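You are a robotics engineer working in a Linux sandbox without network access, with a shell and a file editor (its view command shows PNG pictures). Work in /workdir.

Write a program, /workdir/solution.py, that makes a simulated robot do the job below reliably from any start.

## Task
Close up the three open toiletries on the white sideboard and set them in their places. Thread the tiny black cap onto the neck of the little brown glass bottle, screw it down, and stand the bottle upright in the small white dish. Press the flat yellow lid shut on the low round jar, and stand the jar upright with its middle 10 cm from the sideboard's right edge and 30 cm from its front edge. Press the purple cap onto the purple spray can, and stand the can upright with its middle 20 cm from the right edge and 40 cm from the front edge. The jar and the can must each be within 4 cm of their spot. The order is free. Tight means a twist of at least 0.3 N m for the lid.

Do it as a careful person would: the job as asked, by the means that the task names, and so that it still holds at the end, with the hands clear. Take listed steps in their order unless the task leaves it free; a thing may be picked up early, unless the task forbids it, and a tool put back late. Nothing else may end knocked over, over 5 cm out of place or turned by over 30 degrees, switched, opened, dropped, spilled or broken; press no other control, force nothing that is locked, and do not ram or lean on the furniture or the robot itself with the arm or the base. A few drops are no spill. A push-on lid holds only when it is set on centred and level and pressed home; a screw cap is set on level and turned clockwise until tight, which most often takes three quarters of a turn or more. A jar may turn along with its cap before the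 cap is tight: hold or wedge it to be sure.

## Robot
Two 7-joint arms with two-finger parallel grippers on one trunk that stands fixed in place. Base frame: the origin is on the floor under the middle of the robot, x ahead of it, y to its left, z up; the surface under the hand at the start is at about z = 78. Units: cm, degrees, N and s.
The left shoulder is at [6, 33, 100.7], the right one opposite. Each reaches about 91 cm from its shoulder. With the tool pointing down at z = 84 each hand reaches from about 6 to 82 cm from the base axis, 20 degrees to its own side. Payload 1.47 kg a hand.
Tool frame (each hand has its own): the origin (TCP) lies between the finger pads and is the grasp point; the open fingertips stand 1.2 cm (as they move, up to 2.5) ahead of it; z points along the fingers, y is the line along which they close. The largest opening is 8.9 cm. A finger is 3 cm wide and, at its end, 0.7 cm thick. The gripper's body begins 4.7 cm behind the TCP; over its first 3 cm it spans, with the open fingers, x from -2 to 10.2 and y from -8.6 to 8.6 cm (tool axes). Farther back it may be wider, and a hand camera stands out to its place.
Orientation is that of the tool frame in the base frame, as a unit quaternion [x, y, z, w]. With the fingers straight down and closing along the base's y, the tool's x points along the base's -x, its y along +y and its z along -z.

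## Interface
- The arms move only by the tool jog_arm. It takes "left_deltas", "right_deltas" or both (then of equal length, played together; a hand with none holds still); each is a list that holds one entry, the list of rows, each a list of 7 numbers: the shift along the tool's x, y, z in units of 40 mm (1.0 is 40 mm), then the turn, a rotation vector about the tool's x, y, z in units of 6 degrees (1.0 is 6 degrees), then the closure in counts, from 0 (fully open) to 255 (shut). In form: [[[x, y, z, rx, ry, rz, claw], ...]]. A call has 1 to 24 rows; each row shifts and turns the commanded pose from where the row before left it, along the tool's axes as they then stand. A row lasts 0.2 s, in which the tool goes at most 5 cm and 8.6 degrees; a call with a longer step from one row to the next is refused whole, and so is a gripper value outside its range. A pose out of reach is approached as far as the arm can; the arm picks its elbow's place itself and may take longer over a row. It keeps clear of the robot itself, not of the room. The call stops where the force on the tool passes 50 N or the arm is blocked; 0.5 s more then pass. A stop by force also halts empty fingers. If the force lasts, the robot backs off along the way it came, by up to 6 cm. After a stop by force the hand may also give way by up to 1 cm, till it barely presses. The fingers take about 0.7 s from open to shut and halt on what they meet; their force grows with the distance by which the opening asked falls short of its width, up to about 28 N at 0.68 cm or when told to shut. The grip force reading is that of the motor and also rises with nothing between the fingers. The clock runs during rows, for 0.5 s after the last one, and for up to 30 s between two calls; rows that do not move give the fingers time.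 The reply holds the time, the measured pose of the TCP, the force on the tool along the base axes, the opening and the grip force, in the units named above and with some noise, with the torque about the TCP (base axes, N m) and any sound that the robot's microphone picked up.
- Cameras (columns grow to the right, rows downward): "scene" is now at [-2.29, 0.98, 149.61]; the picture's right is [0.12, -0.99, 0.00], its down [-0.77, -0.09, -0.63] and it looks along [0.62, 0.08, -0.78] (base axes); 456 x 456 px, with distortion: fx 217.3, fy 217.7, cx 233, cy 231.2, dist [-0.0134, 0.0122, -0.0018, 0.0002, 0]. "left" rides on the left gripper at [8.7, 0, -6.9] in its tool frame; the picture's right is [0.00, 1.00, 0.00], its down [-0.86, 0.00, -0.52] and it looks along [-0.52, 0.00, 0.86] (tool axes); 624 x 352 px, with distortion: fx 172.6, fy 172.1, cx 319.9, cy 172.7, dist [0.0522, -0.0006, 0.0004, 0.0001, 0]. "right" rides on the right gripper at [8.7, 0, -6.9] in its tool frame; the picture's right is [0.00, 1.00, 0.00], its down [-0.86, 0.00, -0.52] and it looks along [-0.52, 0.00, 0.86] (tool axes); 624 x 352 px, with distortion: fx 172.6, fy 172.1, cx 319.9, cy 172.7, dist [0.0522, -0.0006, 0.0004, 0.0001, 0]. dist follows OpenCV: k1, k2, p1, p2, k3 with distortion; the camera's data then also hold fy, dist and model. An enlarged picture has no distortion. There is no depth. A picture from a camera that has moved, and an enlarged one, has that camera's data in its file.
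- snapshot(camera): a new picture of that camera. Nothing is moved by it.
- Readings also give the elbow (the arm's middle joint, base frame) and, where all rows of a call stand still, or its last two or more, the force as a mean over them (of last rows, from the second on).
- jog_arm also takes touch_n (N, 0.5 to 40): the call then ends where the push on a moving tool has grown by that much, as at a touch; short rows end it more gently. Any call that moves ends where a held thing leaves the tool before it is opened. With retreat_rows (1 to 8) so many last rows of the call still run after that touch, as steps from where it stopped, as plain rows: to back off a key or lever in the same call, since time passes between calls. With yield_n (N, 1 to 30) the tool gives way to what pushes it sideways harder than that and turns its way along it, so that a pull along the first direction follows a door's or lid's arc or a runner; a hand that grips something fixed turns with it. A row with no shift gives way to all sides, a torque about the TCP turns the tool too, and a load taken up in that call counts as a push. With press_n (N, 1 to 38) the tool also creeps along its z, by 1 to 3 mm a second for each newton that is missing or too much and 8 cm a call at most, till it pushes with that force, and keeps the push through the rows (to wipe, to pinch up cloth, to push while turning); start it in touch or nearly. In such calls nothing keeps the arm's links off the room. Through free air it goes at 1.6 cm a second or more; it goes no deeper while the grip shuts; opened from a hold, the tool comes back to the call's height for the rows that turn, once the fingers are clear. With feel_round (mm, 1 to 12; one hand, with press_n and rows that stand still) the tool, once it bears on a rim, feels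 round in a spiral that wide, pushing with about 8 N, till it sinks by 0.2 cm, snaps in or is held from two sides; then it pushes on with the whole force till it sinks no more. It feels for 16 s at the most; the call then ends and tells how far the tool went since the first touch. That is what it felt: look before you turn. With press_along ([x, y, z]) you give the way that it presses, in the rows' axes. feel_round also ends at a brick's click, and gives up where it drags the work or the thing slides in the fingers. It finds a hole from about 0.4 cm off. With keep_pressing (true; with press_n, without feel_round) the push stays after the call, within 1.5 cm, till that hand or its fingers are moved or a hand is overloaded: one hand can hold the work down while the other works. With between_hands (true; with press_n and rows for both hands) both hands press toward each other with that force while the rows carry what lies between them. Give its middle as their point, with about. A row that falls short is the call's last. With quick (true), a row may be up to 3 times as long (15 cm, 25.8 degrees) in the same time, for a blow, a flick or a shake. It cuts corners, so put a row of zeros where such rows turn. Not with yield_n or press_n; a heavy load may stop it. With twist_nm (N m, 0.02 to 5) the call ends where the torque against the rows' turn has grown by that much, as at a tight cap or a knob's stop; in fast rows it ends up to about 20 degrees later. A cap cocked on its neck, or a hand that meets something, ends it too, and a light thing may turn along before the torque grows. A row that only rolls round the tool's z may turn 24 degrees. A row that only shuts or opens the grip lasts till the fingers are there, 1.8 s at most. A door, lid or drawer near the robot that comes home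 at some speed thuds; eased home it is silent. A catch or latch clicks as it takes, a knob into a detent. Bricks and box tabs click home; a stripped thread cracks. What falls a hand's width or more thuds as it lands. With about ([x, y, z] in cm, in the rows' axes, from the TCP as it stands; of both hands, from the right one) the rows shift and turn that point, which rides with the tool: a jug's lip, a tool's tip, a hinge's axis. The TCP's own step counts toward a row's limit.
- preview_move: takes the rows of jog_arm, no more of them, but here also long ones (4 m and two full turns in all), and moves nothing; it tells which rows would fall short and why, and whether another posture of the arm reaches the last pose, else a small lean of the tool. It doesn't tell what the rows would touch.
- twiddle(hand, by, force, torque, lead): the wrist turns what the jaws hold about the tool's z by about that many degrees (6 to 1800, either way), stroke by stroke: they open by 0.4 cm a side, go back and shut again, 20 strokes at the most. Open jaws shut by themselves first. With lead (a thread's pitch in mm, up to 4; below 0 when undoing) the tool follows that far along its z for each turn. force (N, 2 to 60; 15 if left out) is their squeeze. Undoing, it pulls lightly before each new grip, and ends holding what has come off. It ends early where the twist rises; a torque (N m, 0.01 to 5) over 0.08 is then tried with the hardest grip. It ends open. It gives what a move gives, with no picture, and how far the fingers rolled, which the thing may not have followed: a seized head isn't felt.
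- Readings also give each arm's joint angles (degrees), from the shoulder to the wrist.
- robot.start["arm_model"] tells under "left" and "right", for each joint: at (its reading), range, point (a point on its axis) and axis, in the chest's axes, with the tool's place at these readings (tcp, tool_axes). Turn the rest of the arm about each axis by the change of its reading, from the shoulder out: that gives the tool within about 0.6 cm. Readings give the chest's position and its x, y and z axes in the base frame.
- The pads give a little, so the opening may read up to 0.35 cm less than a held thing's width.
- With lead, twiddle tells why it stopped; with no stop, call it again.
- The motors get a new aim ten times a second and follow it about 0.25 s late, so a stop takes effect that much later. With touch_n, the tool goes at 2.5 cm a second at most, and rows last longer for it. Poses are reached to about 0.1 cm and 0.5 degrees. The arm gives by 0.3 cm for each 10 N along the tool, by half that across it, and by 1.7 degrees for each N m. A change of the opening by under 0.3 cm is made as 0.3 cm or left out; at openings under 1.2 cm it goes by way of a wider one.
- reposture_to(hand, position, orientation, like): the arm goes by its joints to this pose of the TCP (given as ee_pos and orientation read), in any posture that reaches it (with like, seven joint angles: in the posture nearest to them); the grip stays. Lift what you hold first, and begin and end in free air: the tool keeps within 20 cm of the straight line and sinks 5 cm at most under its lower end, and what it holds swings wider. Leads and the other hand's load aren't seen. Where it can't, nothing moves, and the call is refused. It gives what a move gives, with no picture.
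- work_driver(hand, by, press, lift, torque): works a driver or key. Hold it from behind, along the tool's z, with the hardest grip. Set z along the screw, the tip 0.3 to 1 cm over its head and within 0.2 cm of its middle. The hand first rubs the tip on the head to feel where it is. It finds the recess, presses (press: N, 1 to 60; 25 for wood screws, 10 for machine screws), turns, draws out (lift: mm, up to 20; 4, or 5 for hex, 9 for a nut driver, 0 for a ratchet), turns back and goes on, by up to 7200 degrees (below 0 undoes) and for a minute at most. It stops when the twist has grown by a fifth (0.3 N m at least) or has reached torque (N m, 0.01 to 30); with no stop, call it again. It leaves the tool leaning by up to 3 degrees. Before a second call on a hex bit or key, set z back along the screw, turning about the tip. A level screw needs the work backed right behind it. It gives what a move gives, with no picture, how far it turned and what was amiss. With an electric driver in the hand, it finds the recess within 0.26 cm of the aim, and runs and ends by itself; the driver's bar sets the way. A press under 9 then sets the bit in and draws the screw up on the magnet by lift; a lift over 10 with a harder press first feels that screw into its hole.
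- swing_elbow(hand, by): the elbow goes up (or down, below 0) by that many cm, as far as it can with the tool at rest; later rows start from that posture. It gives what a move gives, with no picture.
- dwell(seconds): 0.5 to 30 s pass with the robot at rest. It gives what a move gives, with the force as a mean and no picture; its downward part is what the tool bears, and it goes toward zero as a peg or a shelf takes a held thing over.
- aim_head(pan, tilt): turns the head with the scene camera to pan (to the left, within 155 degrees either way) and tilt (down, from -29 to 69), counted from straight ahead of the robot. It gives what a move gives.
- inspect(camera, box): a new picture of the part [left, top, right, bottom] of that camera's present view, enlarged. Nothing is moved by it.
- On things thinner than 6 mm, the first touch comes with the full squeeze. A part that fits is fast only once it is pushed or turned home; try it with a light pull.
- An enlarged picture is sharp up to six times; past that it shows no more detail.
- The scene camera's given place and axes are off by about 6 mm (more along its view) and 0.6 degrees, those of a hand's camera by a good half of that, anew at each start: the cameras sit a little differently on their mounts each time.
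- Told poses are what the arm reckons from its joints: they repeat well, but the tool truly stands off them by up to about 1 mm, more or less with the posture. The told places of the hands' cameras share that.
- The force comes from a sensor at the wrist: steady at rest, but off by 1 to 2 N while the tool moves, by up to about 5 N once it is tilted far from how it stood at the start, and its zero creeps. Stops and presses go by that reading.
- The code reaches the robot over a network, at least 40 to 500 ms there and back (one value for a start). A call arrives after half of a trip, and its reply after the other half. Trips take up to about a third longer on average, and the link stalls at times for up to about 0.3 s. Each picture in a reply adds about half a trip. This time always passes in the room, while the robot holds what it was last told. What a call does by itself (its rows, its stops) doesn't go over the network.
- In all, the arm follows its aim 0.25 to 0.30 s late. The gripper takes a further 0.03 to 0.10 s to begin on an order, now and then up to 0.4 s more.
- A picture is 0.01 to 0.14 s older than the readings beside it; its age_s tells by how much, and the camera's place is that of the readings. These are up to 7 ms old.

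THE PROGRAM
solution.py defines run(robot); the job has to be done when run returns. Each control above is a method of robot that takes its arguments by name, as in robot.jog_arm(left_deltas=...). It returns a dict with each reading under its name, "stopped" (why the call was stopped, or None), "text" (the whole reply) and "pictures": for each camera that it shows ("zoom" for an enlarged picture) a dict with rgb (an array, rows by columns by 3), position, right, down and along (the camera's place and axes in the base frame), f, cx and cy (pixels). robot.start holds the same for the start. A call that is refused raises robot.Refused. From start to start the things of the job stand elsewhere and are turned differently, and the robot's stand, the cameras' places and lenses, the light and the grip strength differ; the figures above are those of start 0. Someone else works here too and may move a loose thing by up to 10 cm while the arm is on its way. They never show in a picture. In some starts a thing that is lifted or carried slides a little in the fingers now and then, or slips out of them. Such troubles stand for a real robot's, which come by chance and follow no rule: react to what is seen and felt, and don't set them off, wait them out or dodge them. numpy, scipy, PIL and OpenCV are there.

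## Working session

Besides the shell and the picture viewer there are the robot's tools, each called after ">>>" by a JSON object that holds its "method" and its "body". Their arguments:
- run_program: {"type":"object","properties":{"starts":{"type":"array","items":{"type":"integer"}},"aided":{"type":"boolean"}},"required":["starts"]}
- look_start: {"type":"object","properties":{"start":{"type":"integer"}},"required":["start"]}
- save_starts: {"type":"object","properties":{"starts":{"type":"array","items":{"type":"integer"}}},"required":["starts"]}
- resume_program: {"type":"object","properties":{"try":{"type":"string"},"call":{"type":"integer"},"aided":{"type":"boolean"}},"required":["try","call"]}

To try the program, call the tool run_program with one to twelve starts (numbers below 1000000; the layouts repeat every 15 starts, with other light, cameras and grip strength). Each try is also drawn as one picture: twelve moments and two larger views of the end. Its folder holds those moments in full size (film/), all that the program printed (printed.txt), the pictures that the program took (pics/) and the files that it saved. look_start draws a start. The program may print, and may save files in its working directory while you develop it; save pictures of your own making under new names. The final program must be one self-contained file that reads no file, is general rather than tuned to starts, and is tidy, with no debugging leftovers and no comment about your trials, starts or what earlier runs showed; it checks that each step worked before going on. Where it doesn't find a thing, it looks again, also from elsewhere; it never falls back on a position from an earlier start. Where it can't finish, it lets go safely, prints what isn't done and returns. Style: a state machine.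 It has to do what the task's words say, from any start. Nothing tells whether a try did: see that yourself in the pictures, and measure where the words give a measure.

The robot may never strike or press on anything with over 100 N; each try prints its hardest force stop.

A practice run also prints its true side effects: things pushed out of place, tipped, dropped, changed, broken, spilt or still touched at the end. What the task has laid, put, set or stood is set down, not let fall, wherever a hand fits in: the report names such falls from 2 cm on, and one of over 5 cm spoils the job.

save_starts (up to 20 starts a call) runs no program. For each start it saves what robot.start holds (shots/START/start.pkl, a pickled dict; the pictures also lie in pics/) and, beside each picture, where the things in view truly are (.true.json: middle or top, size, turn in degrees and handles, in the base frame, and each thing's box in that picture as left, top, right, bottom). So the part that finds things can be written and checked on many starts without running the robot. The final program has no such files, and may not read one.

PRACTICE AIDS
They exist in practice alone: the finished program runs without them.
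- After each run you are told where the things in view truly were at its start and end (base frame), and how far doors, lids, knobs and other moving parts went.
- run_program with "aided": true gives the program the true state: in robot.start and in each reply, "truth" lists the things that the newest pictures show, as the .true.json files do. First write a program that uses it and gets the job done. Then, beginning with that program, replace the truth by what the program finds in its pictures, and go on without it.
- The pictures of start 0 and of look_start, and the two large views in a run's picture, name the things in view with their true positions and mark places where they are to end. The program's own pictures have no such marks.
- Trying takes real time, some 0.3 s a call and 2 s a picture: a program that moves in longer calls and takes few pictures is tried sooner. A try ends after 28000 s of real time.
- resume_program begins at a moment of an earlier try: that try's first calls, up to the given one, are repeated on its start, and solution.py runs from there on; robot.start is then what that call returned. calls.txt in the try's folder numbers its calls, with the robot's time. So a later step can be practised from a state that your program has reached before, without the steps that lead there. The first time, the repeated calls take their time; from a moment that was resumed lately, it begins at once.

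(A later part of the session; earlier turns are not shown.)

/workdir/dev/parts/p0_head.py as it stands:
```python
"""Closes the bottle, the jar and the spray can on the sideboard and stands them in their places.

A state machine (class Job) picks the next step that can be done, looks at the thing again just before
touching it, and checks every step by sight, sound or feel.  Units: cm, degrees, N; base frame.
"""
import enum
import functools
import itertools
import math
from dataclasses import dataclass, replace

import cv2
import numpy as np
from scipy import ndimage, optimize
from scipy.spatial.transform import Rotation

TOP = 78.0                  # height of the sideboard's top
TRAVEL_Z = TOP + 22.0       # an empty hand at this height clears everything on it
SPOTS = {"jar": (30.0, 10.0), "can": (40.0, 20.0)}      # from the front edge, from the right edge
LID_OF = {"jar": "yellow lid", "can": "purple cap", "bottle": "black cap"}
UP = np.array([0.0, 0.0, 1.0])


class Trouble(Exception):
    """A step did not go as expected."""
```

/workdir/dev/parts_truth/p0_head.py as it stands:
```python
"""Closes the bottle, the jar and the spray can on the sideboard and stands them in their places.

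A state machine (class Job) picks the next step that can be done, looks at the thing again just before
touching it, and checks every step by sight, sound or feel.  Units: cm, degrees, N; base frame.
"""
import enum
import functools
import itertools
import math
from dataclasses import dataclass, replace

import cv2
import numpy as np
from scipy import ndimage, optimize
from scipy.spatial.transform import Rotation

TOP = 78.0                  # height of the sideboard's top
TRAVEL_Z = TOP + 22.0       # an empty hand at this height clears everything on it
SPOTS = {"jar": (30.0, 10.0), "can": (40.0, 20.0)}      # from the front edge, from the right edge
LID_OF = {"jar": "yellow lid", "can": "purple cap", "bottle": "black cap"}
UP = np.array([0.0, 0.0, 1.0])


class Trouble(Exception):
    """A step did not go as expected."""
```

```bash
cd /workdir; cat dev/parts/p5_job.py dev/parts/p6_debug.py dev/parts/p7_debug.py dev/parts/i*.py
```

```text
# ------------------------------------------------------------------------------------------------- job

class State(enum.Enum):
    SURVEY = enum.auto()
    LOOK_AROUND = enum.auto()
    CALIBRATE = enum.auto()
    CHOOSE = enum.auto()
    APPROACH = enum.auto()
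    TAKE = enum.auto()
    CARRY = enum.auto()
    SET_DOWN = enum.auto()
    SET_LID_ON = enum.auto()
    PRESS_LID = enum.auto()
    PULL_LID = enum.auto()
    LEAVE_LID = enum.auto()
    STEADY_BOTTLE = enum.auto()
    SCREW_CAP = enum.auto()
    UNSCREW_CAP = enum.auto()
    LEAVE_BOTTLE = enum.auto()
    RECOVER = enum.auto()
    FINISH = enum.auto()


class Job:
    """The state machine.  Each state is the method of its name and returns the next state."""

    MOST_TROUBLES, MOST_STEPS = 25, 45
    NUDGES = [(0, 0, 0), (0, 0, 0), (0.2, 0, 0), (-0.2, 0, 0), (0, 0.2, 0), (0, -0.2, 0)]    # of a lid, try by try
    TIGHT = 0.42                # N m
    LEAST_TURN = 150.0          # a cap that is stiff sooner sits cocked on its neck

    def __init__(self, robot):
        self.link = Link(robot)
        self.left, self.right = self.arms = [Arm(self.link, "left"), Arm(self.link, "right")]
        self.things = {name: Thing(name) for name in SEARCH_ORDER}
        self.eyes = Eyes(self.link, self.arms, self.things)
        self.planner = self.step = None
        self.calibrated = self.stuck = False
        self.troubles = self.steps = 0
        self.tries = dict.fromkeys(LID_OF, 0)       # at closing each container
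        self.not_found = set()
        self.bare_load = 0.0                        # what the working hand read before it met the container
        self.turned = 0.0                           # how far the black cap is down its thread

    def run(self):
        state = State.SURVEY
        while state:
            try:
                state = getattr(self, state.name.lower())()
            except Trouble as trouble:
                print(f"{state.name}: {trouble}")
                self.troubles += 1
                if self.step:
                    self.step.thing.setbacks += 1
                state = State.RECOVER if self.troubles < self.MOST_TROUBLES else State.FINISH

    def missing(self):
        return [thing for thing in self.eyes.standing() if thing.lost and thing not in self.not_found]

    def clear_for(self, arm):
        (self.left if arm is self.right else self.right).park()

    def plan(self):
        self.planner = Planner(self.arms, self.things, self.eyes.board, self.eyes.clutter())

    def survey(self):
        for arm in (self.right, self.left):
            arm.park()
        self.eyes.survey()
        self.not_found = {thing for thing in self.not_found if thing.lost}
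        if self.missing() and not any(arm.held for arm in self.arms):
            return State.LOOK_AROUND
        return State.CHOOSE if self.calibrated else State.CALIBRATE

    def look_around(self):
        """Looks from above for what the head's camera does not find."""
        lookouts = [thing.xy for thing in self.missing() if thing.xy is not None]
        lookouts += [self.eyes.board.spot(a, b) for b in (14, 36, 58) for a in (14, 34, 52)]
        for xy in lookouts:
            if self.missing():
                arm = self.left if xy[1] > 0 else self.right
                self.clear_for(arm)
                arm.open_to(FULL_OPENING)
                arm.travel(arm.within_reach(arm.pose_at([*xy, TRAVEL_Z + 4.0], 180.0)))
                self.eyes.look_out(arm, xy, self.missing())
        self.not_found.update(self.missing())
        return State.CHOOSE if self.calibrated else State.CALIBRATE

    def calibrate(self):
        """Each hand looks at the yellow lid from nine places, which shows how the cameras sit on their mounts."""
        lid = self.things["yellow lid"]
        if lid.lost:
            return State.FINISH
        self.plan()
        for arm in self.arms:
            self.clear_for(arm)
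            arm.open_to(FULL_OPENING)
            bearings = []
            for spin, view in itertools.product((60.0, 180.0, 300.0), range(3)):
                pose = self.planner.views(arm, lid, spin)[view]
                if bearings or pose.pos[2] >= TRAVEL_Z:
                    arm.travel(pose)
                    bearing = self.eyes.bearing_of_lid(arm, 2.0 if bearings else 4.0)
                    bearings += [bearing] if bearing else []
            self.eyes.calibrate_hand(arm, bearings)
        self.right.park()
        self.eyes.calibrate_head()
        for thing in self.things.values():
            thing.lost = True
        self.calibrated = True
        return State.SURVEY

    def choose(self):
        self.plan()
        for arm in self.arms:
            if arm.held:
                self.step = self.planner.put_down(arm)
                return State.CARRY
        pending = [c for c in self.planner.containers
                   if not (c.placed or c.lost) and (c.fast or self.tries[c.name] < len(self.NUDGES))]
        self.steps += 1
        if not pending or self.steps > self.MOST_STEPS:
            return State.FINISH
        self.step = step = self.planner.next_step(pending)
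        was_stuck, self.stuck = self.stuck, step is None
        if self.stuck:
            return State.FINISH if was_stuck else State.SURVEY
        self.clear_for(step.arm)
        return State.STEADY_BOTTLE if step.onto is step.thing and step.thing.name == "bottle" else State.APPROACH

    def approach(self):
        """Goes over the thing, and looks at it from high up and from close by."""
        step, arm, thing = self.step, self.step.arm, self.step.thing
        planned = thing.xy
        arm.open_to(opening_for(thing))
        arm.travel(step.take.at_height(TRAVEL_Z))
        self.eyes.sight(arm, thing, 3.0)
        if np.linalg.norm(thing.xy - planned) > 1.5:
            return State.SURVEY
        arm.move(step.take.moved([*(thing.xy - planned), thing.shape.height - thing.shape.grip + 3.0]))
        self.eyes.sight(arm, thing, 0.9)
        step.take = step.take.moved([*(thing.xy - planned), 0.0])
        arm.settle(step.take.at_height(arm.pose.pos[2]))
        return State.TAKE

    def take(self):
        step, arm, thing = self.step, self.step.arm, self.step.thing
        if step.onto is thing:
            self.bare_load = arm.load()
        if arm.move(step.take, step=0.5, touch_n=5):
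            raise Trouble(f"the hand met something on its way down to the {thing.name}")
        arm.grip(thing)
        if step.onto is not thing:
            return State.CARRY
        step.put = step.take
        self.tries[thing.name] += 1
        self.link.heard = ""
        return State.PRESS_LID

    def carry(self):
        """Carries the thing low to its goal, and watches it in the fingers and the dish if it goes there."""
        step, arm, thing = self.step, self.step.arm, self.step.thing
        legs = self.planner.route(step, arm.pose, arm.held_at)
        if not legs:
            raise Trouble(f"there is no clear way for the {thing.name}")
        for leg, pace in zip(legs, (1.0, 2.0, 2.0)):
            if all(np.linalg.norm(pose.pos - arm.pose.pos) < 0.1 and abs(pose.yaw - arm.pose.yaw) < 1 for pose in leg):
                continue
            arm.move(*leg, step=pace, turn=6.0)
            slide = self.eyes.watch_held(arm)
            below = arm.held_foot()[:2]
            if slide > 1.2 and self.planner.room_at(below, thing) > 0.5:
                print(f"The {thing.name} slid in the fingers; it is set down to be taken anew.")
                self.step = Step(thing, arm, arm.pose, replace(arm.pose, tilt=step.put.tilt), np.array([*below, TOP]))
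                return State.SET_DOWN
            if slide:
                return State.CARRY
            if not step.onto and step.target[2] > TOP and np.linalg.norm(below - step.target[:2]) < 14.0:
                self.eyes.glance(arm, self.things["dish"])
                planned, step.target = step.target, self.planner.place_of(thing)
                if np.linalg.norm(step.target - planned) > 2.0:
                    raise Trouble("the dish has been moved")
        if not step.onto:
            return State.SET_DOWN
        return State.STEADY_BOTTLE if step.onto.name == "bottle" else State.SET_LID_ON

    def set_down(self):
        step, arm, thing = self.step, self.step.arm, self.step.thing
        put = step.put.bringing(arm.held_at, step.target)
        arm.move(put.at_height(arm.pose.pos[2]), step=1.0)
        if not arm.move(put.moved(-2.0 * UP), step=0.25, touch_n=3):
            raise Trouble(f"the {thing.name} met nothing to stand on")
        thing.xy, thing.foot = step.target[:2], step.target[2]
        arm.open_to(opening_for(thing))
        arm.move(arm.pose.at_height(max(arm.pose.pos[2], put.pos[2] + thing.shape.height - thing.shape.grip + 3.0)))
        self.eyes.sight(arm, thing, 0.9)
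        return State.SURVEY

    def set_lid_on(self):
        """Looks where the container's mouth is, and lowers the lid onto it till it touches."""
        step, arm, container = self.step, self.step.arm, self.step.onto
        if container.name == "bottle":
            view = step.put.bringing(arm.held_at, container.base + (container.shape.height + 3.5) * UP)
            arm.move(arm.pose.at_height(view.pos[2]), view, step=2.0)
            self.eyes.sight(arm, container, 0.9, "neck")
        else:
            self.eyes.sight(arm, container, 2.0)
            self.eyes.sight(arm, container, 0.6)
        nudge = step.put.axes @ self.NUDGES[self.tries[container.name]]
        self.tries[container.name] += 1
        self.link.heard = ""
        step.put = home = step.put.bringing(arm.held_at, container.base + SEAT[container.name] * UP + nudge)
        arm.move(home.at_height(arm.pose.pos[2]), step=2.0)
        arm.settle(home.moved((container.shape.height - SEAT[container.name] + 0.8) * UP))
        self.bare_load = arm.load()
        if not arm.move(home.moved(-0.8 * UP), step=0.15, touch_n=3):
            raise Trouble(f"the {step.thing.name} did not meet the {container.name}")
        if container.name != "bottle":
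            return State.PRESS_LID
        if self.lid_height() > 0.8:
            arm.feel_round(8)
        if self.lid_height() > 0.8:
            raise Trouble("the black cap does not go over the neck")
        arm.move(home.at_height(arm.pose.pos[2]))
        arm.held, container.closed, self.turned = None, True, 0.0
        return State.SCREW_CAP

    def lid_height(self):
        """How far the hand is above where it would be with the lid home."""
        return self.step.arm.measured()[0][2] - self.step.put.pos[2]

    def take_off(self, container):
        """Notes that the container is open again, with its lid in the working hand."""
        arm, lid = self.step.arm, self.things[LID_OF[container.name]]
        arm.held, arm.held_at = lid, np.array([0.0, 0.0, tip_reach(lid.shape.width) + lid.shape.grip])
        container.closed = lid.lost = False

    def press_lid(self):
        arm = self.step.arm
        for force in (15, 19):
            if "snap" not in self.link.heard:
                arm.move(arm.pose.moved(-1.4 * UP), step=0.06, touch_n=force)
        return State.LEAVE_LID if "snap" in self.link.heard else State.PULL_LID

    def pull_lid(self):
        """No snap was heard.  A lid that is home all the same takes the container's weight when it is lifted."""
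        step, arm = self.step, self.step.arm
        arm.move(step.put.moved(1.6 * UP), step=0.25)
        if arm.load() - self.bare_load < 0.8:
            self.take_off(step.onto)
            raise Trouble(f"the {arm.held.name} did not go home")
        arm.move(step.put.moved(-1.5 * UP), step=0.2, touch_n=3)
        return State.LEAVE_LID

    def leave_lid(self):
        step, arm, container = self.step, self.step.arm, self.step.onto
        lid = self.things[LID_OF[container.name]]
        container.closed = container.fast = True
        arm.open_to(opening_for(lid))
        arm.move(step.put.moved((lid.shape.height + 3.0) * UP), step=2.0)
        self.eyes.sight(arm, container, 0.9)
        return State.SURVEY

    def steady_bottle(self):
        """The left hand takes the bottle from the side, so that it cannot turn along with its cap."""
        bottle, left = self.step.onto, self.left
        planned = bottle.xy
        left.open_to(opening_for(bottle))
        left.reposture(holding_pose(planned + [0.0, 10.0]).at_height(TRAVEL_Z + 10.0), HOLD_POSTURE)
        left.move(holding_pose(planned + [0.0, 6.0]).at_height(TRAVEL_Z))
        left.raise_elbow()
        self.eyes.sight(left, bottle, 3.0)
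        if np.linalg.norm(bottle.xy - planned) > 1.5:
            raise Trouble("the bottle has been moved")
        left.move(holding_pose(bottle.xy).at_height(TRAVEL_Z), holding_pose(bottle.xy).moved(8.0 * UP))
        self.eyes.sight(left, bottle, 0.9)
        left.settle(holding_pose(bottle.xy).moved(8.0 * UP))
        if left.move(holding_pose(bottle.xy), step=0.5, touch_n=6):
            raise Trouble("the left hand met something on its way down to the bottle")
        left.grip(bottle)
        if not bottle.closed:
            return State.SET_LID_ON
        self.tries["bottle"] += 1
        self.step.put = home = replace(self.step.put, pos=np.array([*bottle.xy, self.step.put.pos[2]]))
        self.right.open_to(SHAPES["black cap"].width + 1.5)
        self.right.travel(home.moved(6.0 * UP + 10.0 * home.axes[:, 0]))
        self.right.settle(home.moved(6.0 * UP))
        if self.right.move(home.moved(0.2 * UP), step=0.5, touch_n=5):
            raise Trouble("the right hand met something on its way down to the black cap")
        return State.SCREW_CAP

    def stroke(self, way):
        """Turns the cap as far as there is room, down its thread (way 1) or up (-1).  True if it got stiff."""
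        arm, home = self.right, self.step.put
        if arm.claw != SHUT:
            arm.move(replace(home, yaw=SCREW_YAW + way * SCREW_STROKE / 2).moved(0.2 * UP))
            arm.set_claw(SHUT)
            if abs(arm.read("opening") - SHAPES["black cap"].width) > 0.35:
                raise Trouble("the black cap is not between the fingers")
        before = arm.pose
        end = replace(home, yaw=SCREW_YAW - way * SCREW_STROKE / 2).at_height(before.pos[2] - 0.16 * way)
        arm.move(before.moved(-0.1 * way * UP))
        stiff = arm.move(end, turn=4.0, twist_nm=self.TIGHT if way > 0 else 2 * self.TIGHT)
        self.turned += before.yaw - arm.pose.yaw
        return stiff or abs(arm.read("ft_torque")[2]) > 0.8 * self.TIGHT

    def screw_cap(self):
        for _ in range(12):
            if self.stroke(1):
                if self.turned < self.LEAST_TURN and self.tries["bottle"] < 3:
                    return State.UNSCREW_CAP
                self.step.onto.fast = True
                return State.LEAVE_BOTTLE
            self.right.open_to(SHAPES["black cap"].width + 1.0)
        return State.UNSCREW_CAP

    def unscrew_cap(self):
        """Takes off a cap that is cocked or does not bite, so that it can be set on anew."""
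        arm = self.right
        for _ in range(math.ceil(min(self.turned, 360.0) / SCREW_STROKE) + 2):
            arm.open_to(SHAPES["black cap"].width + 1.0)
            self.stroke(-1)
        if arm.move(replace(arm.pose, yaw=SCREW_YAW).moved(3.0 * UP), step=0.25, touch_n=4):
            raise Trouble("the black cap neither gets tight nor comes off")
        self.take_off(self.step.onto)
        raise Trouble("the black cap did not run down its thread and was taken off again")

    def leave_bottle(self):
        """The right hand draws away first, then the left one lets go."""
        left, right = self.arms
        if right.pose.pos[1] > -25.0:
            if not right.held:
                right.open_to(SHAPES["black cap"].width + 1.5)
            right.move(replace(right.pose, yaw=SCREW_YAW).moved(6.0 * UP), step=2.0)
            right.move(right.pose.moved(12.0 * right.pose.axes[:, 0]))
            right.park()
        left.open_to(opening_for(self.things["bottle"]))
        left.rise(8.0)
        return State.SURVEY

    def recover(self):
        """Lets go of all but what hangs in the air; that is put down after the next survey."""
        at_bottle = self.left.pose.tilt < HOLD_TILT + 10.0
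        for arm in (self.right,) if at_bottle else self.arms:
            if arm.held:
                arm.set_claw(SHUT)
                arm.check_hold()
            in_air = arm.held and arm.held_foot()[2] > arm.held.foot + 0.4
            if not in_air and arm.claw == SHUT:
                if arm.held:
                    arm.held.xy = arm.held_foot()[:2]
                arm.open_to(min(arm.read("opening") + 2.0, FULL_OPENING))
        return State.LEAVE_BOTTLE if at_bottle and self.left.pose.pos[2] < TRAVEL_Z - 5.0 else State.SURVEY

    def finish(self):
        for arm in (self.right, self.left):
            try:
                if arm.held and arm.held_foot()[2] > arm.held.foot + 0.4:
                    back = arm.pose.bringing(arm.held_at, arm.held.base)
                    arm.travel(back.moved(6.0 * UP))
                    arm.move(back.moved(-2.0 * UP), step=0.25, touch_n=3)
                if arm.claw == SHUT:
                    arm.open_to(min(arm.read("opening") + 2.0, FULL_OPENING))
                arm.park()
            except Trouble as trouble:
                print(f"FINISH: {trouble}")
        for name, lid in LID_OF.items():
            container = self.things[name]
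            if not container.fast:
                print(f"Not done: the {lid} is not fast on the {name}.")
            if not container.placed:
                print(f"Not done: the {name} is not in its place.")
        if all(self.things[name].placed for name in LID_OF):
            print("All three are closed and stand in their places.")
        return None


def run(robot):
    Job(robot).run()


_call = Link.call
_log = open("log.txt", "w")
_count = [0]
def _logged(self, control, **arguments):
    _count[0] += 1
    short = {k: (f"{len(v[0])} rows sum {np.round(np.sum(v[0], 0)[:6] * [4, 4, 4, 6, 6, 6], 2).tolist()} claw {v[0][-1][6]}" if k.endswith("deltas") else v) for k, v in arguments.items()}
    _log.write(f"#{_count[0]} {control} {short}\n"); _log.flush()
    reply = _call(self, control, **arguments)
    if control not in ("inspect", "snapshot"):
        side = "left" if "left_deltas" in arguments or arguments.get("hand") == "left" else "right"
        keep = {k.replace(side + "_", ""): v for k, v in reply.items() if k in ("time_s", "stopped", "heard") or k in [side + "_" + n for n in ("ee_pos", "wrist_force", "ft_torque", "opening", "grip_force", "joint angles", "mean force")]}
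        _log.write(f"    {keep}\n")
        extra = [l for l in reply["text"].split("\n") if not l.startswith(("left_", "right_", "time_s", "chest", "head", "truth"))]
        if extra: _log.write(f"    {' | '.join(extra)[:500]}\n")
        _log.flush()
    return reply
Link.call = _logged
def note(*a):
    _log.write("@ " + " ".join(str(x) for x in a) + "\n"); _log.flush()


import pickle
_T = {}
def _truth(rep):
    for t in rep.get('truth', []):
        if 'size' not in t: continue
        n = t['name']
        if n == 'lid':
            s = sorted(t['size']); n = 'yellow lid' if s[-1] > 6.5 else 'purple cap' if s[-1] > 4 else 'black cap'
        else: n = n.split()[-1]
        _T[n] = t
_call2 = Link.call
_last = [None]
def _keep(self, control, **arguments):
    reply = _call2(self, control, **arguments); _truth(reply)
    if control == 'inspect':
        d = dict(reply['pictures']['zoom']); d['cam'] = arguments['camera']; d['truth'] = dict(_T); d['read'] = {k: v for k, v in self.reading.items() if k not in ('pictures', 'truth', 'arm_model', 'text')}
        _last[0] = d
    return reply
Link.call = _keep
_fit = [None]
_refine = Picture.refine
def _ref(self, *a, **k):
    r = _refine(self, *a, **k); _fit[0] = r if _fit[0] is None or r[0] > _fit[0][0] else _fit[0]; return r
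Picture.refine = _ref
def _wrap(name, tell):
    inner = getattr(Eyes, name)
    def outer(self, *a, **k):
        _fit[0] = None; out = None
        try:
            out = inner(self, *a, **k); return out
        finally:
            tag = tell(self, out, *a)
            if tag and _last[0] is not None:
                cam = self.head if _last[0]['cam'] == 'scene' else [c for r, c in self.hands.items() if r.side == _last[0]['cam']][0]
                _last[0].update(error=cam.error.copy(), white=cam.white, things={n: dict(vars(t)) for n, t in self.things.items()}, held={r.side: (r.held.name, r.held_at) for r in self.hands if r.held})
                pickle.dump(_last[0], open(f"{_count[0]:03d}_{tag}.pkl".replace(' ', ''), 'wb'))
    setattr(Eyes, name, outer)
def _err(t): return (t.xy - _T[t.name]['centre'][:2]).round(2) if t.name in _T and t.xy is not None else ''
def _sight(self, out, arm, thing, reach, part=None):
    note('sight', arm.side, part or thing.kind, reach, 'fit %.2f' % _fit[0][0], _fit[0][1][:2].round(2), 'LOST' if thing.lost else '', _err(thing)); return f'sight{reach}_{part or thing.kind}'
def _search(self, out, picture, thing, middles, arm=None):
    note('search', arm.side if arm else 'head', thing.kind, len(middles), 'fit %.2f' % _fit[0][0], _fit[0][1][:2].round(2), 'LOST' if thing.lost else '', _err(thing))
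def _watch(self, out, arm):
    note('watch', arm.held.kind, out); return f'watch_{arm.held.kind}'
_wrap('bearing_of_lid', lambda self, out, arm, reach: _sight(self, out, arm, self.things['yellow lid'], reach)); _wrap('sight', _sight); _wrap('search', _search); _wrap('watch_held', _watch)
def _glance(self, out, arm, thing):
    note('glance', arm.side, 'fit %.2f' % _fit[0][0], _fit[0][1][:2].round(2), _err(thing)); return 'glance_dish'
_wrap('glance', _glance)
_wrap('survey', lambda self, out: 'scene'); _wrap('look_out', lambda self, out, *a: 'lookout')
_wrap('calibrate_hand', lambda self, out, arm, s: note('mount', arm.side, self.hands[arm].error.round(2)))
_load = Arm.load
def _ld(self):
    v = _load(self); note('load', v); return v
Arm.load = _ld
def _state(name):
    inner = getattr(Job, name)
    def outer(self):
        s = self.step
        note('STATE', name, self.link.reading['time_s'], (s.thing.kind, s.arm.side, s.take.tilt, s.target.round(1).tolist(), 'h %.2f' % self.lid_height(), 'turned %.0f' % self.turned) if s and name not in ('survey', 'choose') else '')
        try: return inner(self)
        except Trouble as t:
            note('TROUBLE', t); raise
    setattr(Job, name, outer)
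for _s in State: _state(_s.name.lower())
_c3 = Link.call
def _deaf(self, control, **a):
    r = _c3(self, control, **a); self.heard = ""; return r
Link.call = _deaf
_sc = Job.screw_cap
def _sc2(self):
    Job.LEAST_TURN = 400.0 if self.tries["bottle"] < 2 else 150.0
    return _sc(self)
Job.screw_cap = _sc2
Job.NUDGES = [(0.4, 0.2, 0), (-0.45, 0, 0), (0, 0, 0), (0.2, 0, 0), (-0.2, 0, 0), (0, 0.2, 0)]
_done = set()
_rng = np.random.default_rng(5)
_ch = Job.choose
def _fake(thing):
    if thing.kind not in _done:
        _done.add(thing.kind)
        a = _rng.uniform(0, 6.28); d = _rng.uniform(2, 9)
        thing.xy = thing.xy + d * np.array([np.cos(a), np.sin(a)]); note('FAKE', thing.kind, round(d, 1))
def _ch2(self):
    self.plan()
    pending = [c for c in self.planner.containers if not (c.placed or c.lost)]
    step = pending and not any(a.held for a in self.arms) and self.planner.next_step(pending)
    if step:
        if step.thing.kind not in _done: _fake(step.thing)
        elif step.onto: _fake(step.onto)
        elif step.target[2] > TOP: _fake(self.things['dish'])
    return _ch(self)
Job.choose = _ch2
_done = set()
_sv = Job.survey
def _sv2(self):
    for n in LID_OF:
        if self.things[n].fast and n not in _done:
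            _done.add(n); self.things[n].fast = False; self.things[n].closed = False; self.things[n].lost = True
    return _sv(self)
Job.survey = _sv2
```

```bash
cd /workdir; ls runs/031_start14 runs/031_start14/film runs/031_start14/pics | head -150; cat runs/031_start14/printed.txt | head -50; grep -n "^@" runs/031_start14/log.txt | head -150 | cut -c1-200 | tail -100
```

```text
runs/031_start14:
007_scene.pkl
011_sight4.0_yellowlid.pkl
013_sight2.0_yellowlid.pkl
015_sight2.0_yellowlid.pkl
017_sight2.0_yellowlid.pkl
019_sight2.0_yellowlid.pkl
021_sight2.0_yellowlid.pkl
023_sight2.0_yellowlid.pkl
025_sight2.0_yellowlid.pkl
027_sight2.0_yellowlid.pkl
033_sight4.0_yellowlid.pkl
035_sight2.0_yellowlid.pkl
037_sight2.0_yellowlid.pkl
039_sight2.0_yellowlid.pkl
041_sight2.0_yellowlid.pkl
043_sight2.0_yellowlid.pkl
045_sight2.0_yellowlid.pkl
047_sight2.0_yellowlid.pkl
049_sight2.0_yellowlid.pkl
053_scene.pkl
056_sight3.0_purplecap.pkl
058_scene.pkl
061_sight3.0_purplecap.pkl
063_sight0.9_purplecap.pkl
069_watch_purplecap.pkl
071_watch_purplecap.pkl
075_scene.pkl
078_sight3.0_purplecap.pkl
080_scene.pkl
083_sight3.0_purplecap.pkl
085_scene.pkl
088_lookout.pkl
092_lookout.pkl
095_lookout.pkl
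098_lookout.pkl
102_lookout.pkl
105_lookout.pkl
108_lookout.pkl
111_lookout.pkl
114_lookout.pkl
117_lookout.pkl
121_sight3.0_yellowlid.pkl
123_scene.pkl
126_sight3.0_purplecap.pkl
128_sight0.9_purplecap.pkl
134_watch_purplecap.pkl
136_watch_purplecap.pkl
138_watch_purplecap.pkl
140_watch_purplecap.pkl
141_sight2.0_can.pkl
142_sight0.6_can.pkl
154_scene.pkl
156_watch_purplecap.pkl
158_watch_purplecap.pkl
160_watch_purplecap.pkl
165_sight0.9_purplecap.pkl
167_scene.pkl
170_sight3.0_purplecap.pkl
172_scene.pkl
175_sight3.0_purplecap.pkl
177_scene.pkl
180_sight3.0_purplecap.pkl
182_sight0.9_purplecap.pkl
184_scene.pkl
187_sight3.0_purplecap.pkl
189_scene.pkl
192_sight3.0_purplecap.pkl
194_scene.pkl
197_sight3.0_purplecap.pkl
199_sight0.9_purplecap.pkl
201_scene.pkl
204_sight3.0_purplecap.pkl
206_scene.pkl
209_sight3.0_purplecap.pkl
211_scene.pkl
214_sight3.0_purplecap.pkl
216_sight0.9_purplecap.pkl
218_scene.pkl
221_sight3.0_purplecap.pkl
223_scene.pkl
226_sight3.0_purplecap.pkl
228_scene.pkl
231_sight3.0_purplecap.pkl
233_sight0.9_purplecap.pkl
239_watch_purplecap.pkl
241_watch_purplecap.pkl
243_watch_purplecap.pkl
244_sight2.0_can.pkl
245_sight0.6_can.pkl
257_scene.pkl
259_watch_purplecap.pkl
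261_watch_purplecap.pkl
263_watch_purplecap.pkl
267_sight0.9_purplecap.pkl
269_scene.pkl
272_lookout.pkl
275_sight3.0_purplecap.pkl
277_scene.pkl
280_sight3.0_purplecap.pkl
282_scene.pkl
285_sight3.0_purplecap.pkl
287_sight0.9_purplecap.pkl
289_scene.pkl
292_lookout.pkl
296_lookout.pkl
299_lookout.pkl
302_lookout.pkl
306_lookout.pkl
309_lookout.pkl
312_lookout.pkl
315_lookout.pkl
318_lookout.pkl
321_lookout.pkl
325_sight3.0_yellowlid.pkl
327_sight0.9_yellowlid.pkl
333_watch_yellowlid.pkl
335_watch_yellowlid.pkl
337_watch_yellowlid.pkl
338_sight2.0_jar.pkl
339_sight0.6_jar.pkl
348_sight0.9_closedjar.pkl
350_scene.pkl
351_scene.pkl
354_sight3.0_closedjar.pkl
356_sight0.9_closedjar.pkl
362_watch_closedjar.pkl
364_watch_closedjar.pkl
368_sight0.9_closedjar.pkl
370_scene.pkl
373_sight3.0_purplecap.pkl
375_scene.pkl
378_lookout.pkl
381_sight3.0_purplecap.pkl
calls.txt
film
film.png
log.txt
pics
printed.txt
solution.py

runs/031_start14/film:
00_0s.png
01_34s.png
02_71s.png
03_98s.png
04_123s.png
05_168s.png
06_239s.png
APPROACH: the purple cap is not where it was expected
CARRY: the purple cap left the fingers
APPROACH: the purple cap is not where it was expected
APPROACH: the purple cap is not where it was expected
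APPROACH: the yellow lid is not where it was expected
PULL_LID: the purple cap did not go home
The purple cap slid in the fingers; it is set down to be taken anew.
SET_DOWN: the purple cap is not where it was expected
APPROACH: the purple cap is not where it was expected
APPROACH: the purple cap is not where it was expected
APPROACH: the purple cap is not where it was expected
APPROACH: the purple cap is not where it was expected
APPROACH: the purple cap is not where it was expected
APPROACH: the purple cap is not where it was expected
APPROACH: the purple cap is not where it was expected
APPROACH: the purple cap is not where it was expected
APPROACH: the purple cap is not where it was expected
APPROACH: the purple cap is not where it was expected
APPROACH: the purple cap is not where it was expected
PULL_LID: the purple cap did not go home
SET_DOWN: the purple cap is not where it was expected
APPROACH: the purple cap is not where it was expected
APPROACH: the purple cap is not where it was expected
APPROACH: the purple cap is not where it was expected
APPROACH: the purple cap is not where it was expected
APPROACH: the purple cap is not where it was expected
Not done: the purple cap is not fast on the can.
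Not done: the can is not in its place.
Not done: the black cap is not fast on the bottle.
Not done: the bottle is not in its place.
174:@ search head purple cap 35 fit 0.68 [45.79 20.29]  [-0.21  0.29]
175:@ FAKE can 4.0
176:@ STATE choose 149.5 
177:@ STATE approach 149.5 ('purple cap', 'left', 0.0, [63.2, 11.0, 90.3], 'h 17.03', 'turned 0')
185:@ sight left purple cap 3.0 fit 0.52 [45.94 20.14]  [0.01 0.13]
190:@ sight left purple cap 0.9 fit 0.59 [46.01 20.13]  [-0.02  0.1 ]
197:@ STATE take 161.0 ('purple cap', 'left', 0.0, [63.2, 11.0, 90.3], 'h -5.99', 'turned 0')
204:@ STATE carry 166.2 ('purple cap', 'left', 0.0, [63.2, 11.0, 90.3], 'h -12.15', 'turned 0')
209:@ watch purple cap 0.0
214:@ watch purple cap 0.0
218:@ TROUBLE the purple cap left the fingers
219:@ STATE recover 172.4 ('purple cap', 'left', 0.0, [63.2, 11.0, 90.3], 'h 2.92', 'turned 0')
223:@ STATE survey 173.5 
228:@ search head yellow lid 1 fit 0.70 [ 46.04 -10.  ]  [-0.03 -0.  ]
229:@ search head can 1 fit 0.54 [67.21 11.41]  [0.41 0.41]
230:@ search head bottle 1 fit 0.57 [67.04 -5.39]  [0.14 0.21]
231:@ search head jar 1 fit 0.61 [ 56.99 -11.97]  [0.31 0.03]
232:@ search head dish 1 fit 0.68 [79.09 22.19]  [0.09 0.59]
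233:@ search head black cap 1 fit 0.80 [46.88  5.13]  [-0.12  0.13]
234:@ search head purple cap 35 fit 0.44 [49.97 13.  ]  [0.07 0.6 ]
235:@ STATE choose 176.5 
236:@ STATE approach 176.5 ('purple cap', 'left', 0.0, [67.2, 11.4, 90.3], 'h 17.06', 'turned 0')
244:@ sight left purple cap 3.0 fit 0.28 [50.27 12.4 ] LOST [0.07 0.6 ]
245:@ TROUBLE the purple cap is not where it was expected
246:@ STATE recover 184.8 ('purple cap', 'left', 0.0, [67.2, 11.4, 90.3], 'h 6.32', 'turned 0')
247:@ STATE survey 184.8 
252:@ search head yellow lid 1 fit 0.70 [ 45.97 -10.  ]  [-0.03 -0.  ]
253:@ search head can 1 fit 0.54 [67.14 11.41]  [0.41 0.41]
254:@ search head bottle 1 fit 0.55 [67.04 -5.39]  [0.14 0.21]
255:@ search head jar 1 fit 0.61 [ 57.21 -11.9 ]  [0.31 0.03]
256:@ search head dish 1 fit 0.68 [79.09 22.19]  [0.09 0.59]
257:@ search head black cap 1 fit 0.80 [46.88  5.13]  [-0.12  0.13]
258:@ search head purple cap 35 fit 0.43 [49.9  13.15]  [-0.    0.75]
259:@ STATE choose 190.5 
260:@ STATE approach 190.5 ('purple cap', 'left', 0.0, [67.2, 11.4, 90.3], 'h 17.03', 'turned 0')
268:@ sight left purple cap 3.0 fit 0.34 [50.2  12.25] LOST [-0.    0.75]
269:@ TROUBLE the purple cap is not where it was expected
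270:@ STATE recover 197.7 ('purple cap', 'left', 0.0, [67.2, 11.4, 90.3], 'h 6.29', 'turned 0')
271:@ STATE survey 197.7 
276:@ search head yellow lid 1 fit 0.70 [ 45.97 -10.  ]  [-0.03 -0.  ]
277:@ search head can 1 fit 0.54 [67.21 11.41]  [0.41 0.41]
278:@ search head bottle 1 fit 0.55 [67.04 -5.39]  [0.14 0.21]
279:@ search head jar 1 fit 0.60 [ 56.99 -11.97]  [0.31 0.03]
280:@ search head dish 1 fit 0.69 [79.01 22.19]  [0.09 0.59]
281:@ search head black cap 1 fit 0.80 [46.88  5.13]  [-0.12  0.13]
282:@ search head purple cap 35 fit 0.42 [49.9  13.08] LOST [-0.    0.75]
283:@ STATE look_around 202.5 ('purple cap', 'left', 0.0, [67.2, 11.4, 90.3], 'h 17.01', 'turned 0')
291:@ search left purple cap 4 fit 0.30 [50.12 12.33] LOST [-0.    0.75]
302:@ search right purple cap 4 fit 0.07 [ 37.27 -11.4 ] LOST [-0.    0.75]
310:@ search right purple cap 4 fit 0.06 [ 58.39 -13.95] LOST [-0.    0.75]
318:@ search right purple cap 4 fit 0.02 [ 83.67 -26.8 ] LOST [-0.    0.75]
329:@ search left purple cap 4 fit 0.28 [50.3 12.4] LOST [-0.    0.75]
337:@ search left purple cap 4 fit 0.03 [68.95 -3.96] LOST [-0.    0.75]
345:@ search left purple cap 4 fit 0.07 [81.17 18.74] LOST [-0.    0.75]
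353:@ search left purple cap 4 fit 0.10 [52.38 15.87] LOST [-0.    0.75]
361:@ search left purple cap 4 fit 0.08 [77.48 34.54] LOST [-0.    0.75]
369:@ search left purple cap 4 fit 0.10 [77.78 34.97] LOST [-0.    0.75]
370:@ FAKE yellow lid 4.7
371:@ STATE choose 249.3 
375:@ STATE approach 252.8 ('yellow lid', 'right', 0.0, [57.2, -12.0, 82.3], 'h 26.43', 'turned 0')
383:@ sight right yellow lid 3.0 fit 0.12 [47.65 -9.78] LOST [4.38 1.55]
384:@ TROUBLE the yellow lid is not where it was expected
385:@ STATE recover 256.8 ('yellow lid', 'right', 0.0, [57.2, -12.0, 82.3], 'h 15.73', 'turned 0')
386:@ STATE survey 256.8 
391:@ search head can 1 fit 0.55 [67.21 11.41]  [0.41 0.41]
392:@ search head bottle 1 fit 0.56 [67.04 -5.39]  [0.14 0.21]
393:@ search head jar 1 fit 0.61 [ 56.99 -11.97]  [0.31 0.03]
394:@ search head dish 1 fit 0.68 [79.09 22.27]  [0.09 0.59]
395:@ search head black cap 1 fit 0.80 [46.88  5.13]  [-0.12  0.13]
396:@ search head yellow lid 35 fit 0.70 [ 45.97 -10.  ]  [-0.03 -0.  ]
397:@ search head purple cap 35 fit 0.43 [49.9  13.08]  [-0.    0.68]
398:@ STATE choose 260.4 
399:@ STATE approach 260.4 ('purple cap', 'left', 0.0, [67.2, 11.4, 90.3], 'h 17.00', 'turned 0')
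407:@ sight left purple cap 3.0 fit 0.44 [49.75 12.48]  [-0.08  0.  ]
412:@ sight left purple cap 0.9 fit 0.42 [49.82 12.4 ]  [-0.14 -0.07]
419:@ STATE take 273.9 ('purple cap', 'left', 0.0, [67.2, 11.4, 90.3], 'h -6.02', 'turned 0')
426:@ STATE carry 279.2 ('purple cap', 'left', 0.0, [67.2, 11.4, 90.3], 'h -12.26', 'turned 0')
431:@ watch purple cap 0.8999999999999999
432:@ STATE carry 280.7 ('purple cap', 'left', 0.0, [67.2, 11.4, 90.3], 'h -9.18', 'turned 0')
437:@ watch purple cap 0.0
442:@ watch purple cap 0.0
447:@ watch purple cap 0.0
448:@ STATE set_lid_on 287.5 ('purple cap', 'left', 0.0, [67.2, 11.4, 90.3], 'h 5.59', 'turned 0')
450:@ sight left can 2.0 fit 0.47 [66.65 11.  ]  [-0.06  0.08]
452:@ sight left can 0.6 fit 0.46 [66.65 11.05]  [0.05 0.24]
465:@ load 0.02
469:@ STATE press_lid 297.0 ('purple cap', 'left', 0.0, [67.2, 11.4, 90.3], 'h 2.22', 'turned 0')
476:@ STATE pull_lid 307.9 ('purple cap', 'left', 0.0, [67.2, 11.4, 90.3], 'h 2.18', 'turned 0')
483:@ load -9.37
484:@ TROUBLE the purple cap did not go home
485:@ STATE recover 311.2 ('purple cap', 'left', 0.0, [67.2, 11.4, 90.3], 'h 2.18', 'turned 0')
489:@ STATE survey 312.2 
494:@ search head yellow lid 1 fit 0.70 [ 45.97 -10.  ]  [-0.03 -0.  ]
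495:@ search head can 1 fit 0.55 [67.15 11.39]  [0.05 0.24]
496:@ search head bottle 1 fit 0.57 [67.04 -5.39]  [0.14 0.21]
497:@ search head jar 1 fit 0.61 [ 56.99 -11.97]  [0.31 0.03]
498:@ search head dish 1 fit 0.68 [79.01 22.19]  [0.09 0.59]
499:@ search head black cap 1 fit 0.81 [46.88  5.13]  [-0.12  0.13]
500:@ STATE choose 315.6 
501:@ STATE carry 315.6 ('purple cap', 'left', 0.0, [49.0, 14.7, 78.0], 'h 29.71', 'turned 0')
```

```bash
cd /workdir; cat dev/t_pk.py; cat dev/vlib.py | head -40; sed -n 204,225p runs/031_start14/log.txt | cut -c1-420; cd runs/031_start14; python ../../dev/t_pk.py a 3 069_watch* 071_watch* 075_scene* 078_sight* 126_sight* 128_sight*
```

```text
import sys; sys.path.insert(0,'/workdir/dev')
from vlib import *
def npic(f):
    d=load(f); p=Picture(d['rgb'],*corrected(*told_pose(d),d['error']),d['f'],np.array([d['cx'],d['cy']]),d['white']); p.d=d; return p
if __name__=='__main__':
    ims=[]
    for f in sys.argv[3:]:
        p=npic(f); d=p.d
        kind=os.path.basename(f)[:-4].split('_')[-1]
        kind=[k for k in LOOKS if k.replace(' ','')==kind]
        im=d['rgb'][:,:,::-1].copy()
        if kind:
            kind=kind[0]; n='bottle' if kind=='neck' else kind.replace('closed ','')
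            t=d['things'][n]; foot=np.array([*t['xy'],t['foot']])
            im=draw(p,LOOKS[kind],foot)
        print(f,d['rgb'].shape,round(d['f']),d['white'],d.get('age_s'))
        s=400/max(im.shape[:2]); im=cv2.resize(im,None,fx=s,fy=s,interpolation=cv2.INTER_AREA)
        cv2.putText(im,os.path.basename(f)[:-4],(2,12),0,0.45,(255,0,0),1)
        ims.append(im)
    montage(sys.argv[1],ims,int(sys.argv[2]))
import glob,pickle,os,sys,time
P='/workdir/dev/parts/'
exec(''.join(open(P+n).read() for n in ('p0_head.py','p1_things.py','p2_arm.py','p3a_vision.py','p3b_looks.py','p3c_eyes.py')))
def runs(pat='01[3-9]*'): return [r for r in sorted(glob.glob('/workdir/runs/'+pat)) if glob.glob(r+'/*calright*')]
def load(f): return pickle.load(open(f,'rb'))
_w={}
def white_of(rgb):
    px=rgb.reshape(-1,3)[::7].astype(float); l=px.mean(1)
    lo,hi=np.percentile(l,[50,90]); return np.median(px[(l>=lo)&(l<=hi)],0)
def white(run,cam):
    if (run,cam) not in _w:
        f=sorted(glob.glob(run+('/*scene.pkl' if cam=='scene' else f'/*cal{cam}*')))[0]
        _w[run,cam]=white_of(load(f)['rgb'])
    return _w[run,cam]
def corrected_d(d,m):
    A=np.array([d['right'],d['down'],d['along']],float); U,_,V=np.linalg.svd(A); A=U@V
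    return np.array(d['position'],float)+m[:3]@A, Rotation.from_rotvec(np.radians(m[3:6])).as_matrix()@A
def pic(f,m=np.zeros(6)):
    d=load(f); eye,A=corrected_d(d,m)
    p=Picture(d['rgb'],eye,A,d['f'],np.array([d['cx'],d['cy']]),white(os.path.dirname(f),d['cam'])); p.d=d
    return p
HT={'yellow lid':0.95,'purple cap':4.3,'black cap':1.8,'jar':4.9,'can':15.4,'bottle':8.0,'dish':2.4}
def true_foot(d,name):
    t=d['truth'][name]; c=np.array(t['centre'],float); c[2]=t['foot_top_z'][0]; return c
def draw(p,look,foot,turn=np.eye(3),im=None,col=(0,0,255),sc=1):
    if im is None:
        im=p.d['rgb'][:,:,::-1].astype(float); im=(np.clip(im*200/np.percentile(im,90)/255,0,1)**0.8*255).astype(np.uint8).copy()
        im=cv2.resize(im,None,fx=sc,fy=sc,interpolation=cv2.INTER_CUBIC)
    pts,n,c,s=look.edges((p.eye-foot)@turn)
    for u,v in (p.project(foot+pts@turn.T)+0.5)*sc-0.5:
        if abs(u)<1e4 and abs(v)<1e4: cv2.circle(im,(int(u*16),int(v*16)),12,col,-1,cv2.LINE_AA,4)
    return im
def montage(name,ims,cols):
    H=max(i.shape[0] for i in ims);W=max(i.shape[1] for i in ims)
    ims=[cv2.copyMakeBorder(i,0,H-i.shape[0],0,W-i.shape[1],0) for i in ims]
    while len(ims)%cols: ims.append(ims[0]*0)
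    cv2.imwrite(f'/workdir/view/{name}.png',np.vstack([np.hstack(ims[r:r+cols]) for r in range(0,len(ims),cols)]))
def crop(im,p,look,foot,size=380,pad=0.12,sc=1):
    uv=p.project(foot+look.edges(p.eye-foot)[0])*sc; c=(uv.min(0)+uv.max(0))/2; h=(uv.max(0)-uv.min(0)).max()*(0.5+pad)
    s=size/(2*h); return cv2.warpAffine(im,np.array([[s,0,size/2-s*c[0]],[0,s,size/2-s*c[1]]]),(size,size),flags=cv2.INTER_AREA)
@ STATE carry 166.2 ('purple cap', 'left', 0.0, [63.2, 11.0, 90.3], 'h -12.15', 'turned 0')
#68 jog_arm {'left_deltas': '4 rows sum [0.0, 0.0, -3.15, 0.0, 0.0, 0.0] claw 255'}
    {'stopped': None, 'time_s': 167.7, 'ee_pos': [46.0, 20.04, 84.61], 'wrist_force': [0.1, 0.3, -0.6], 'ft_torque': [-0.04, 0.01, 0.0], 'opening': 4.61, 'grip_force': 27.3, 'joint angles': [-5.7, 1.5, 23.7, 137.3, -1.1, 41.2, 61.0]}
    left joints allow a turn about the tool's z of: [230.0, -110.0]
#69 inspect {'camera': 'left', 'box': [257, 148, 379, 281]}
@ watch purple cap 0.0
#70 jog_arm {'left_deltas': '6 rows sum [1.57, 9.1, 0.0, 0.0, 0.0, 3.31] claw 255'}
    {'stopped': None, 'time_s': 170.0, 'ee_pos': [53.19, 14.23, 84.53], 'wrist_force': [-0.1, 0.2, -0.5], 'ft_torque': [-0.03, -0.02, -0.01], 'opening': 4.61, 'grip_force': 27.0, 'joint angles': [-0.5, 17.4, 23.5, 117.8, -9.8, 46.5, 67.8]}
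    left joints allow a turn about the tool's z of: [270.0, -110.0]
#71 inspect {'camera': 'left', 'box': [256, 148, 379, 281]}
@ watch purple cap 0.0
#72 jog_arm {'left_deltas': '12 rows sum [1.83, 8.81, -13.9, 0.0, 0.0, 0.0] claw 255'}
    {'stopped': 'stopped in row 7 (left hand): the held thing left the tool; the commanded pose is now the measured one', 'time_s': 172.4, 'ee_pos': [53.16, 14.2, 96.58], 'wrist_force': [0.1, 0.0, -0.3], 'ft_torque': [0.0, 0.01, 0.0], 'opening': 0.0, 'grip_force': 22.0, 'joint angles': [-1.4, 7.7, 24.5, 108.7, -3.9, 64.1, 63.5], 'heard': 'thud'}
    left joints allow a turn about the tool's z of: [240.0, -110.0] | heard: thud | stopped in row 7 (left hand): the held thing left the tool; the commanded pose is now the measured one
@ TROUBLE the purple cap left the fingers
@ STATE recover 172.4 ('purple cap', 'left', 0.0, [63.2, 11.0, 90.3], 'h 2.92', 'turned 0')
#73 jog_arm {'left_deltas': '1 rows sum [0.0, 0.0, 0.0, 0.0, 0.0, 0.0] claw 198'}
    {'stopped': None, 'time_s': 173.5, 'ee_pos': [53.17, 14.18, 96.62], 'wrist_force': [0.2, 0.2, -0.1], 'mean force': [0.14, 0.12, -0.16], 'ft_torque': [-0.03, 0.03, 0.0], 'opening': 2.01, 'grip_force': 0.1, 'joint angles': [-1.4, 7.7, 24.5, 108.6, -3.9, 64.1, 63.5]}
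    left joints allow a turn about the tool's z of: [240.0, -110.0]
@ STATE survey 173.5 
#74 jog_arm {'left_deltas': '11 rows sum [-1.64, -31.7, -14.14, 0.05, -0.43, 26.37] claw 198'}
    {'stopped': None, 'time_s': 176.5, 'ee_pos': [32.96, 39.02, 110.72], 'wrist_force': [0.0, 0.0, -0.1], 'ft_torque': [0.0, -0.01, 0.0], 'opening': 2.01, 'grip_force': 0.0, 'joint angles': [-5.4, -38.4, -4.7, 127.0, -2.8, 91.4, 3.2]}
069_watch_purplecap.pkl (350, 624, 3) 461 [90. 97. 95.] 0.029
071_watch_purplecap.pkl (350, 624, 3) 461 [90. 97. 95.] 0.021
075_scene.pkl (456, 456, 3) 409 [79. 90. 93.] 0.047
078_sight3.0_purplecap.pkl (350, 624, 3) 533 [90. 97. 95.] 0.02
126_sight3.0_purplecap.pkl (350, 624, 3) 547 [90. 97. 95.] 0.016
128_sight0.9_purplecap.pkl (350, 624, 3) 637 [90. 97. 95.] 0.024
```

View /workdir/view/a.png

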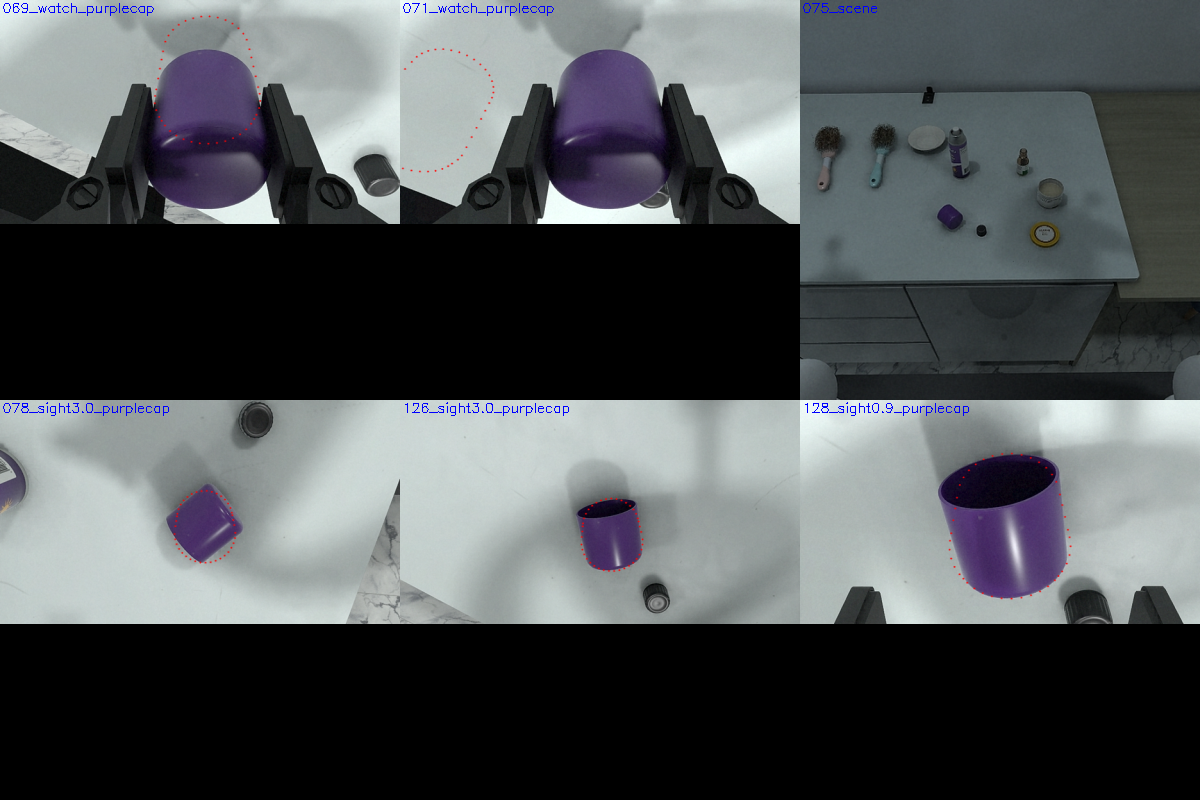

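```bash
cd /workdir; grep -l -E "left the (fingers|tool)|slid" runs/*/printed.txt runs/*/log.txt 2>/dev/null | xargs -n1 dirname | sort -u; for r in runs/*/; do if [ -f $r/log.txt ]; then grep -H -E "held thing left the tool; the commanded pose is now the measured one', |@ watch .* [0-9]*\.[0-9]*[1-9]" $r/log.txt | cut -c1-260; fi; done; ls runs | wc -l
```

```text
runs/013_start0
runs/018_start13
runs/021_start28
runs/031_start14
runs/013_start0//log.txt:    {'stopped': 'stopped in row 24 (left hand): the held thing left the tool; the commanded pose is now the measured one', 'time_s': 168.3, 'ee_pos': [43.33, 28.17, 98.37], 'wrist_force': [0.4, -0.1, -0.4], 'ft_torque': [0.01, 0.07, 0.
runs/018_start13//log.txt:    {'stopped': 'stopped in row 12 (left hand): the held thing left the tool; the commanded pose is now the measured one', 'time_s': 129.8, 'ee_pos': [58.54, 22.02, 98.21], 'wrist_force': [-0.2, -0.1, -0.7], 'ft_torque': [0.02, -0.01,
runs/021_start28//log.txt:@ watch purple cap 3.3
runs/021_start28//log.txt:    {'stopped': 'stopped in row 2 (left hand): the held thing left the tool; the commanded pose is now the measured one', 'time_s': 138.0, 'ee_pos': [40.93, 15.08, 91.45], 'wrist_force': [0.2, -0.1, -0.2], 'ft_torque': [0.02, 0.03, 0.
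runs/021_start28//log.txt:@ watch closed can 3.15
runs/031_start14//log.txt:    {'stopped': 'stopped in row 7 (left hand): the held thing left the tool; the commanded pose is now the measured one', 'time_s': 172.4, 'ee_pos': [53.16, 14.2, 96.58], 'wrist_force': [0.1, 0.0, -0.3], 'ft_torque': [0.0, 0.01, 0.0],
runs/031_start14//log.txt:@ watch purple cap 0.8999999999999999
runs/031_start14//log.txt:@ watch purple cap 1.4999999999999998
81
```

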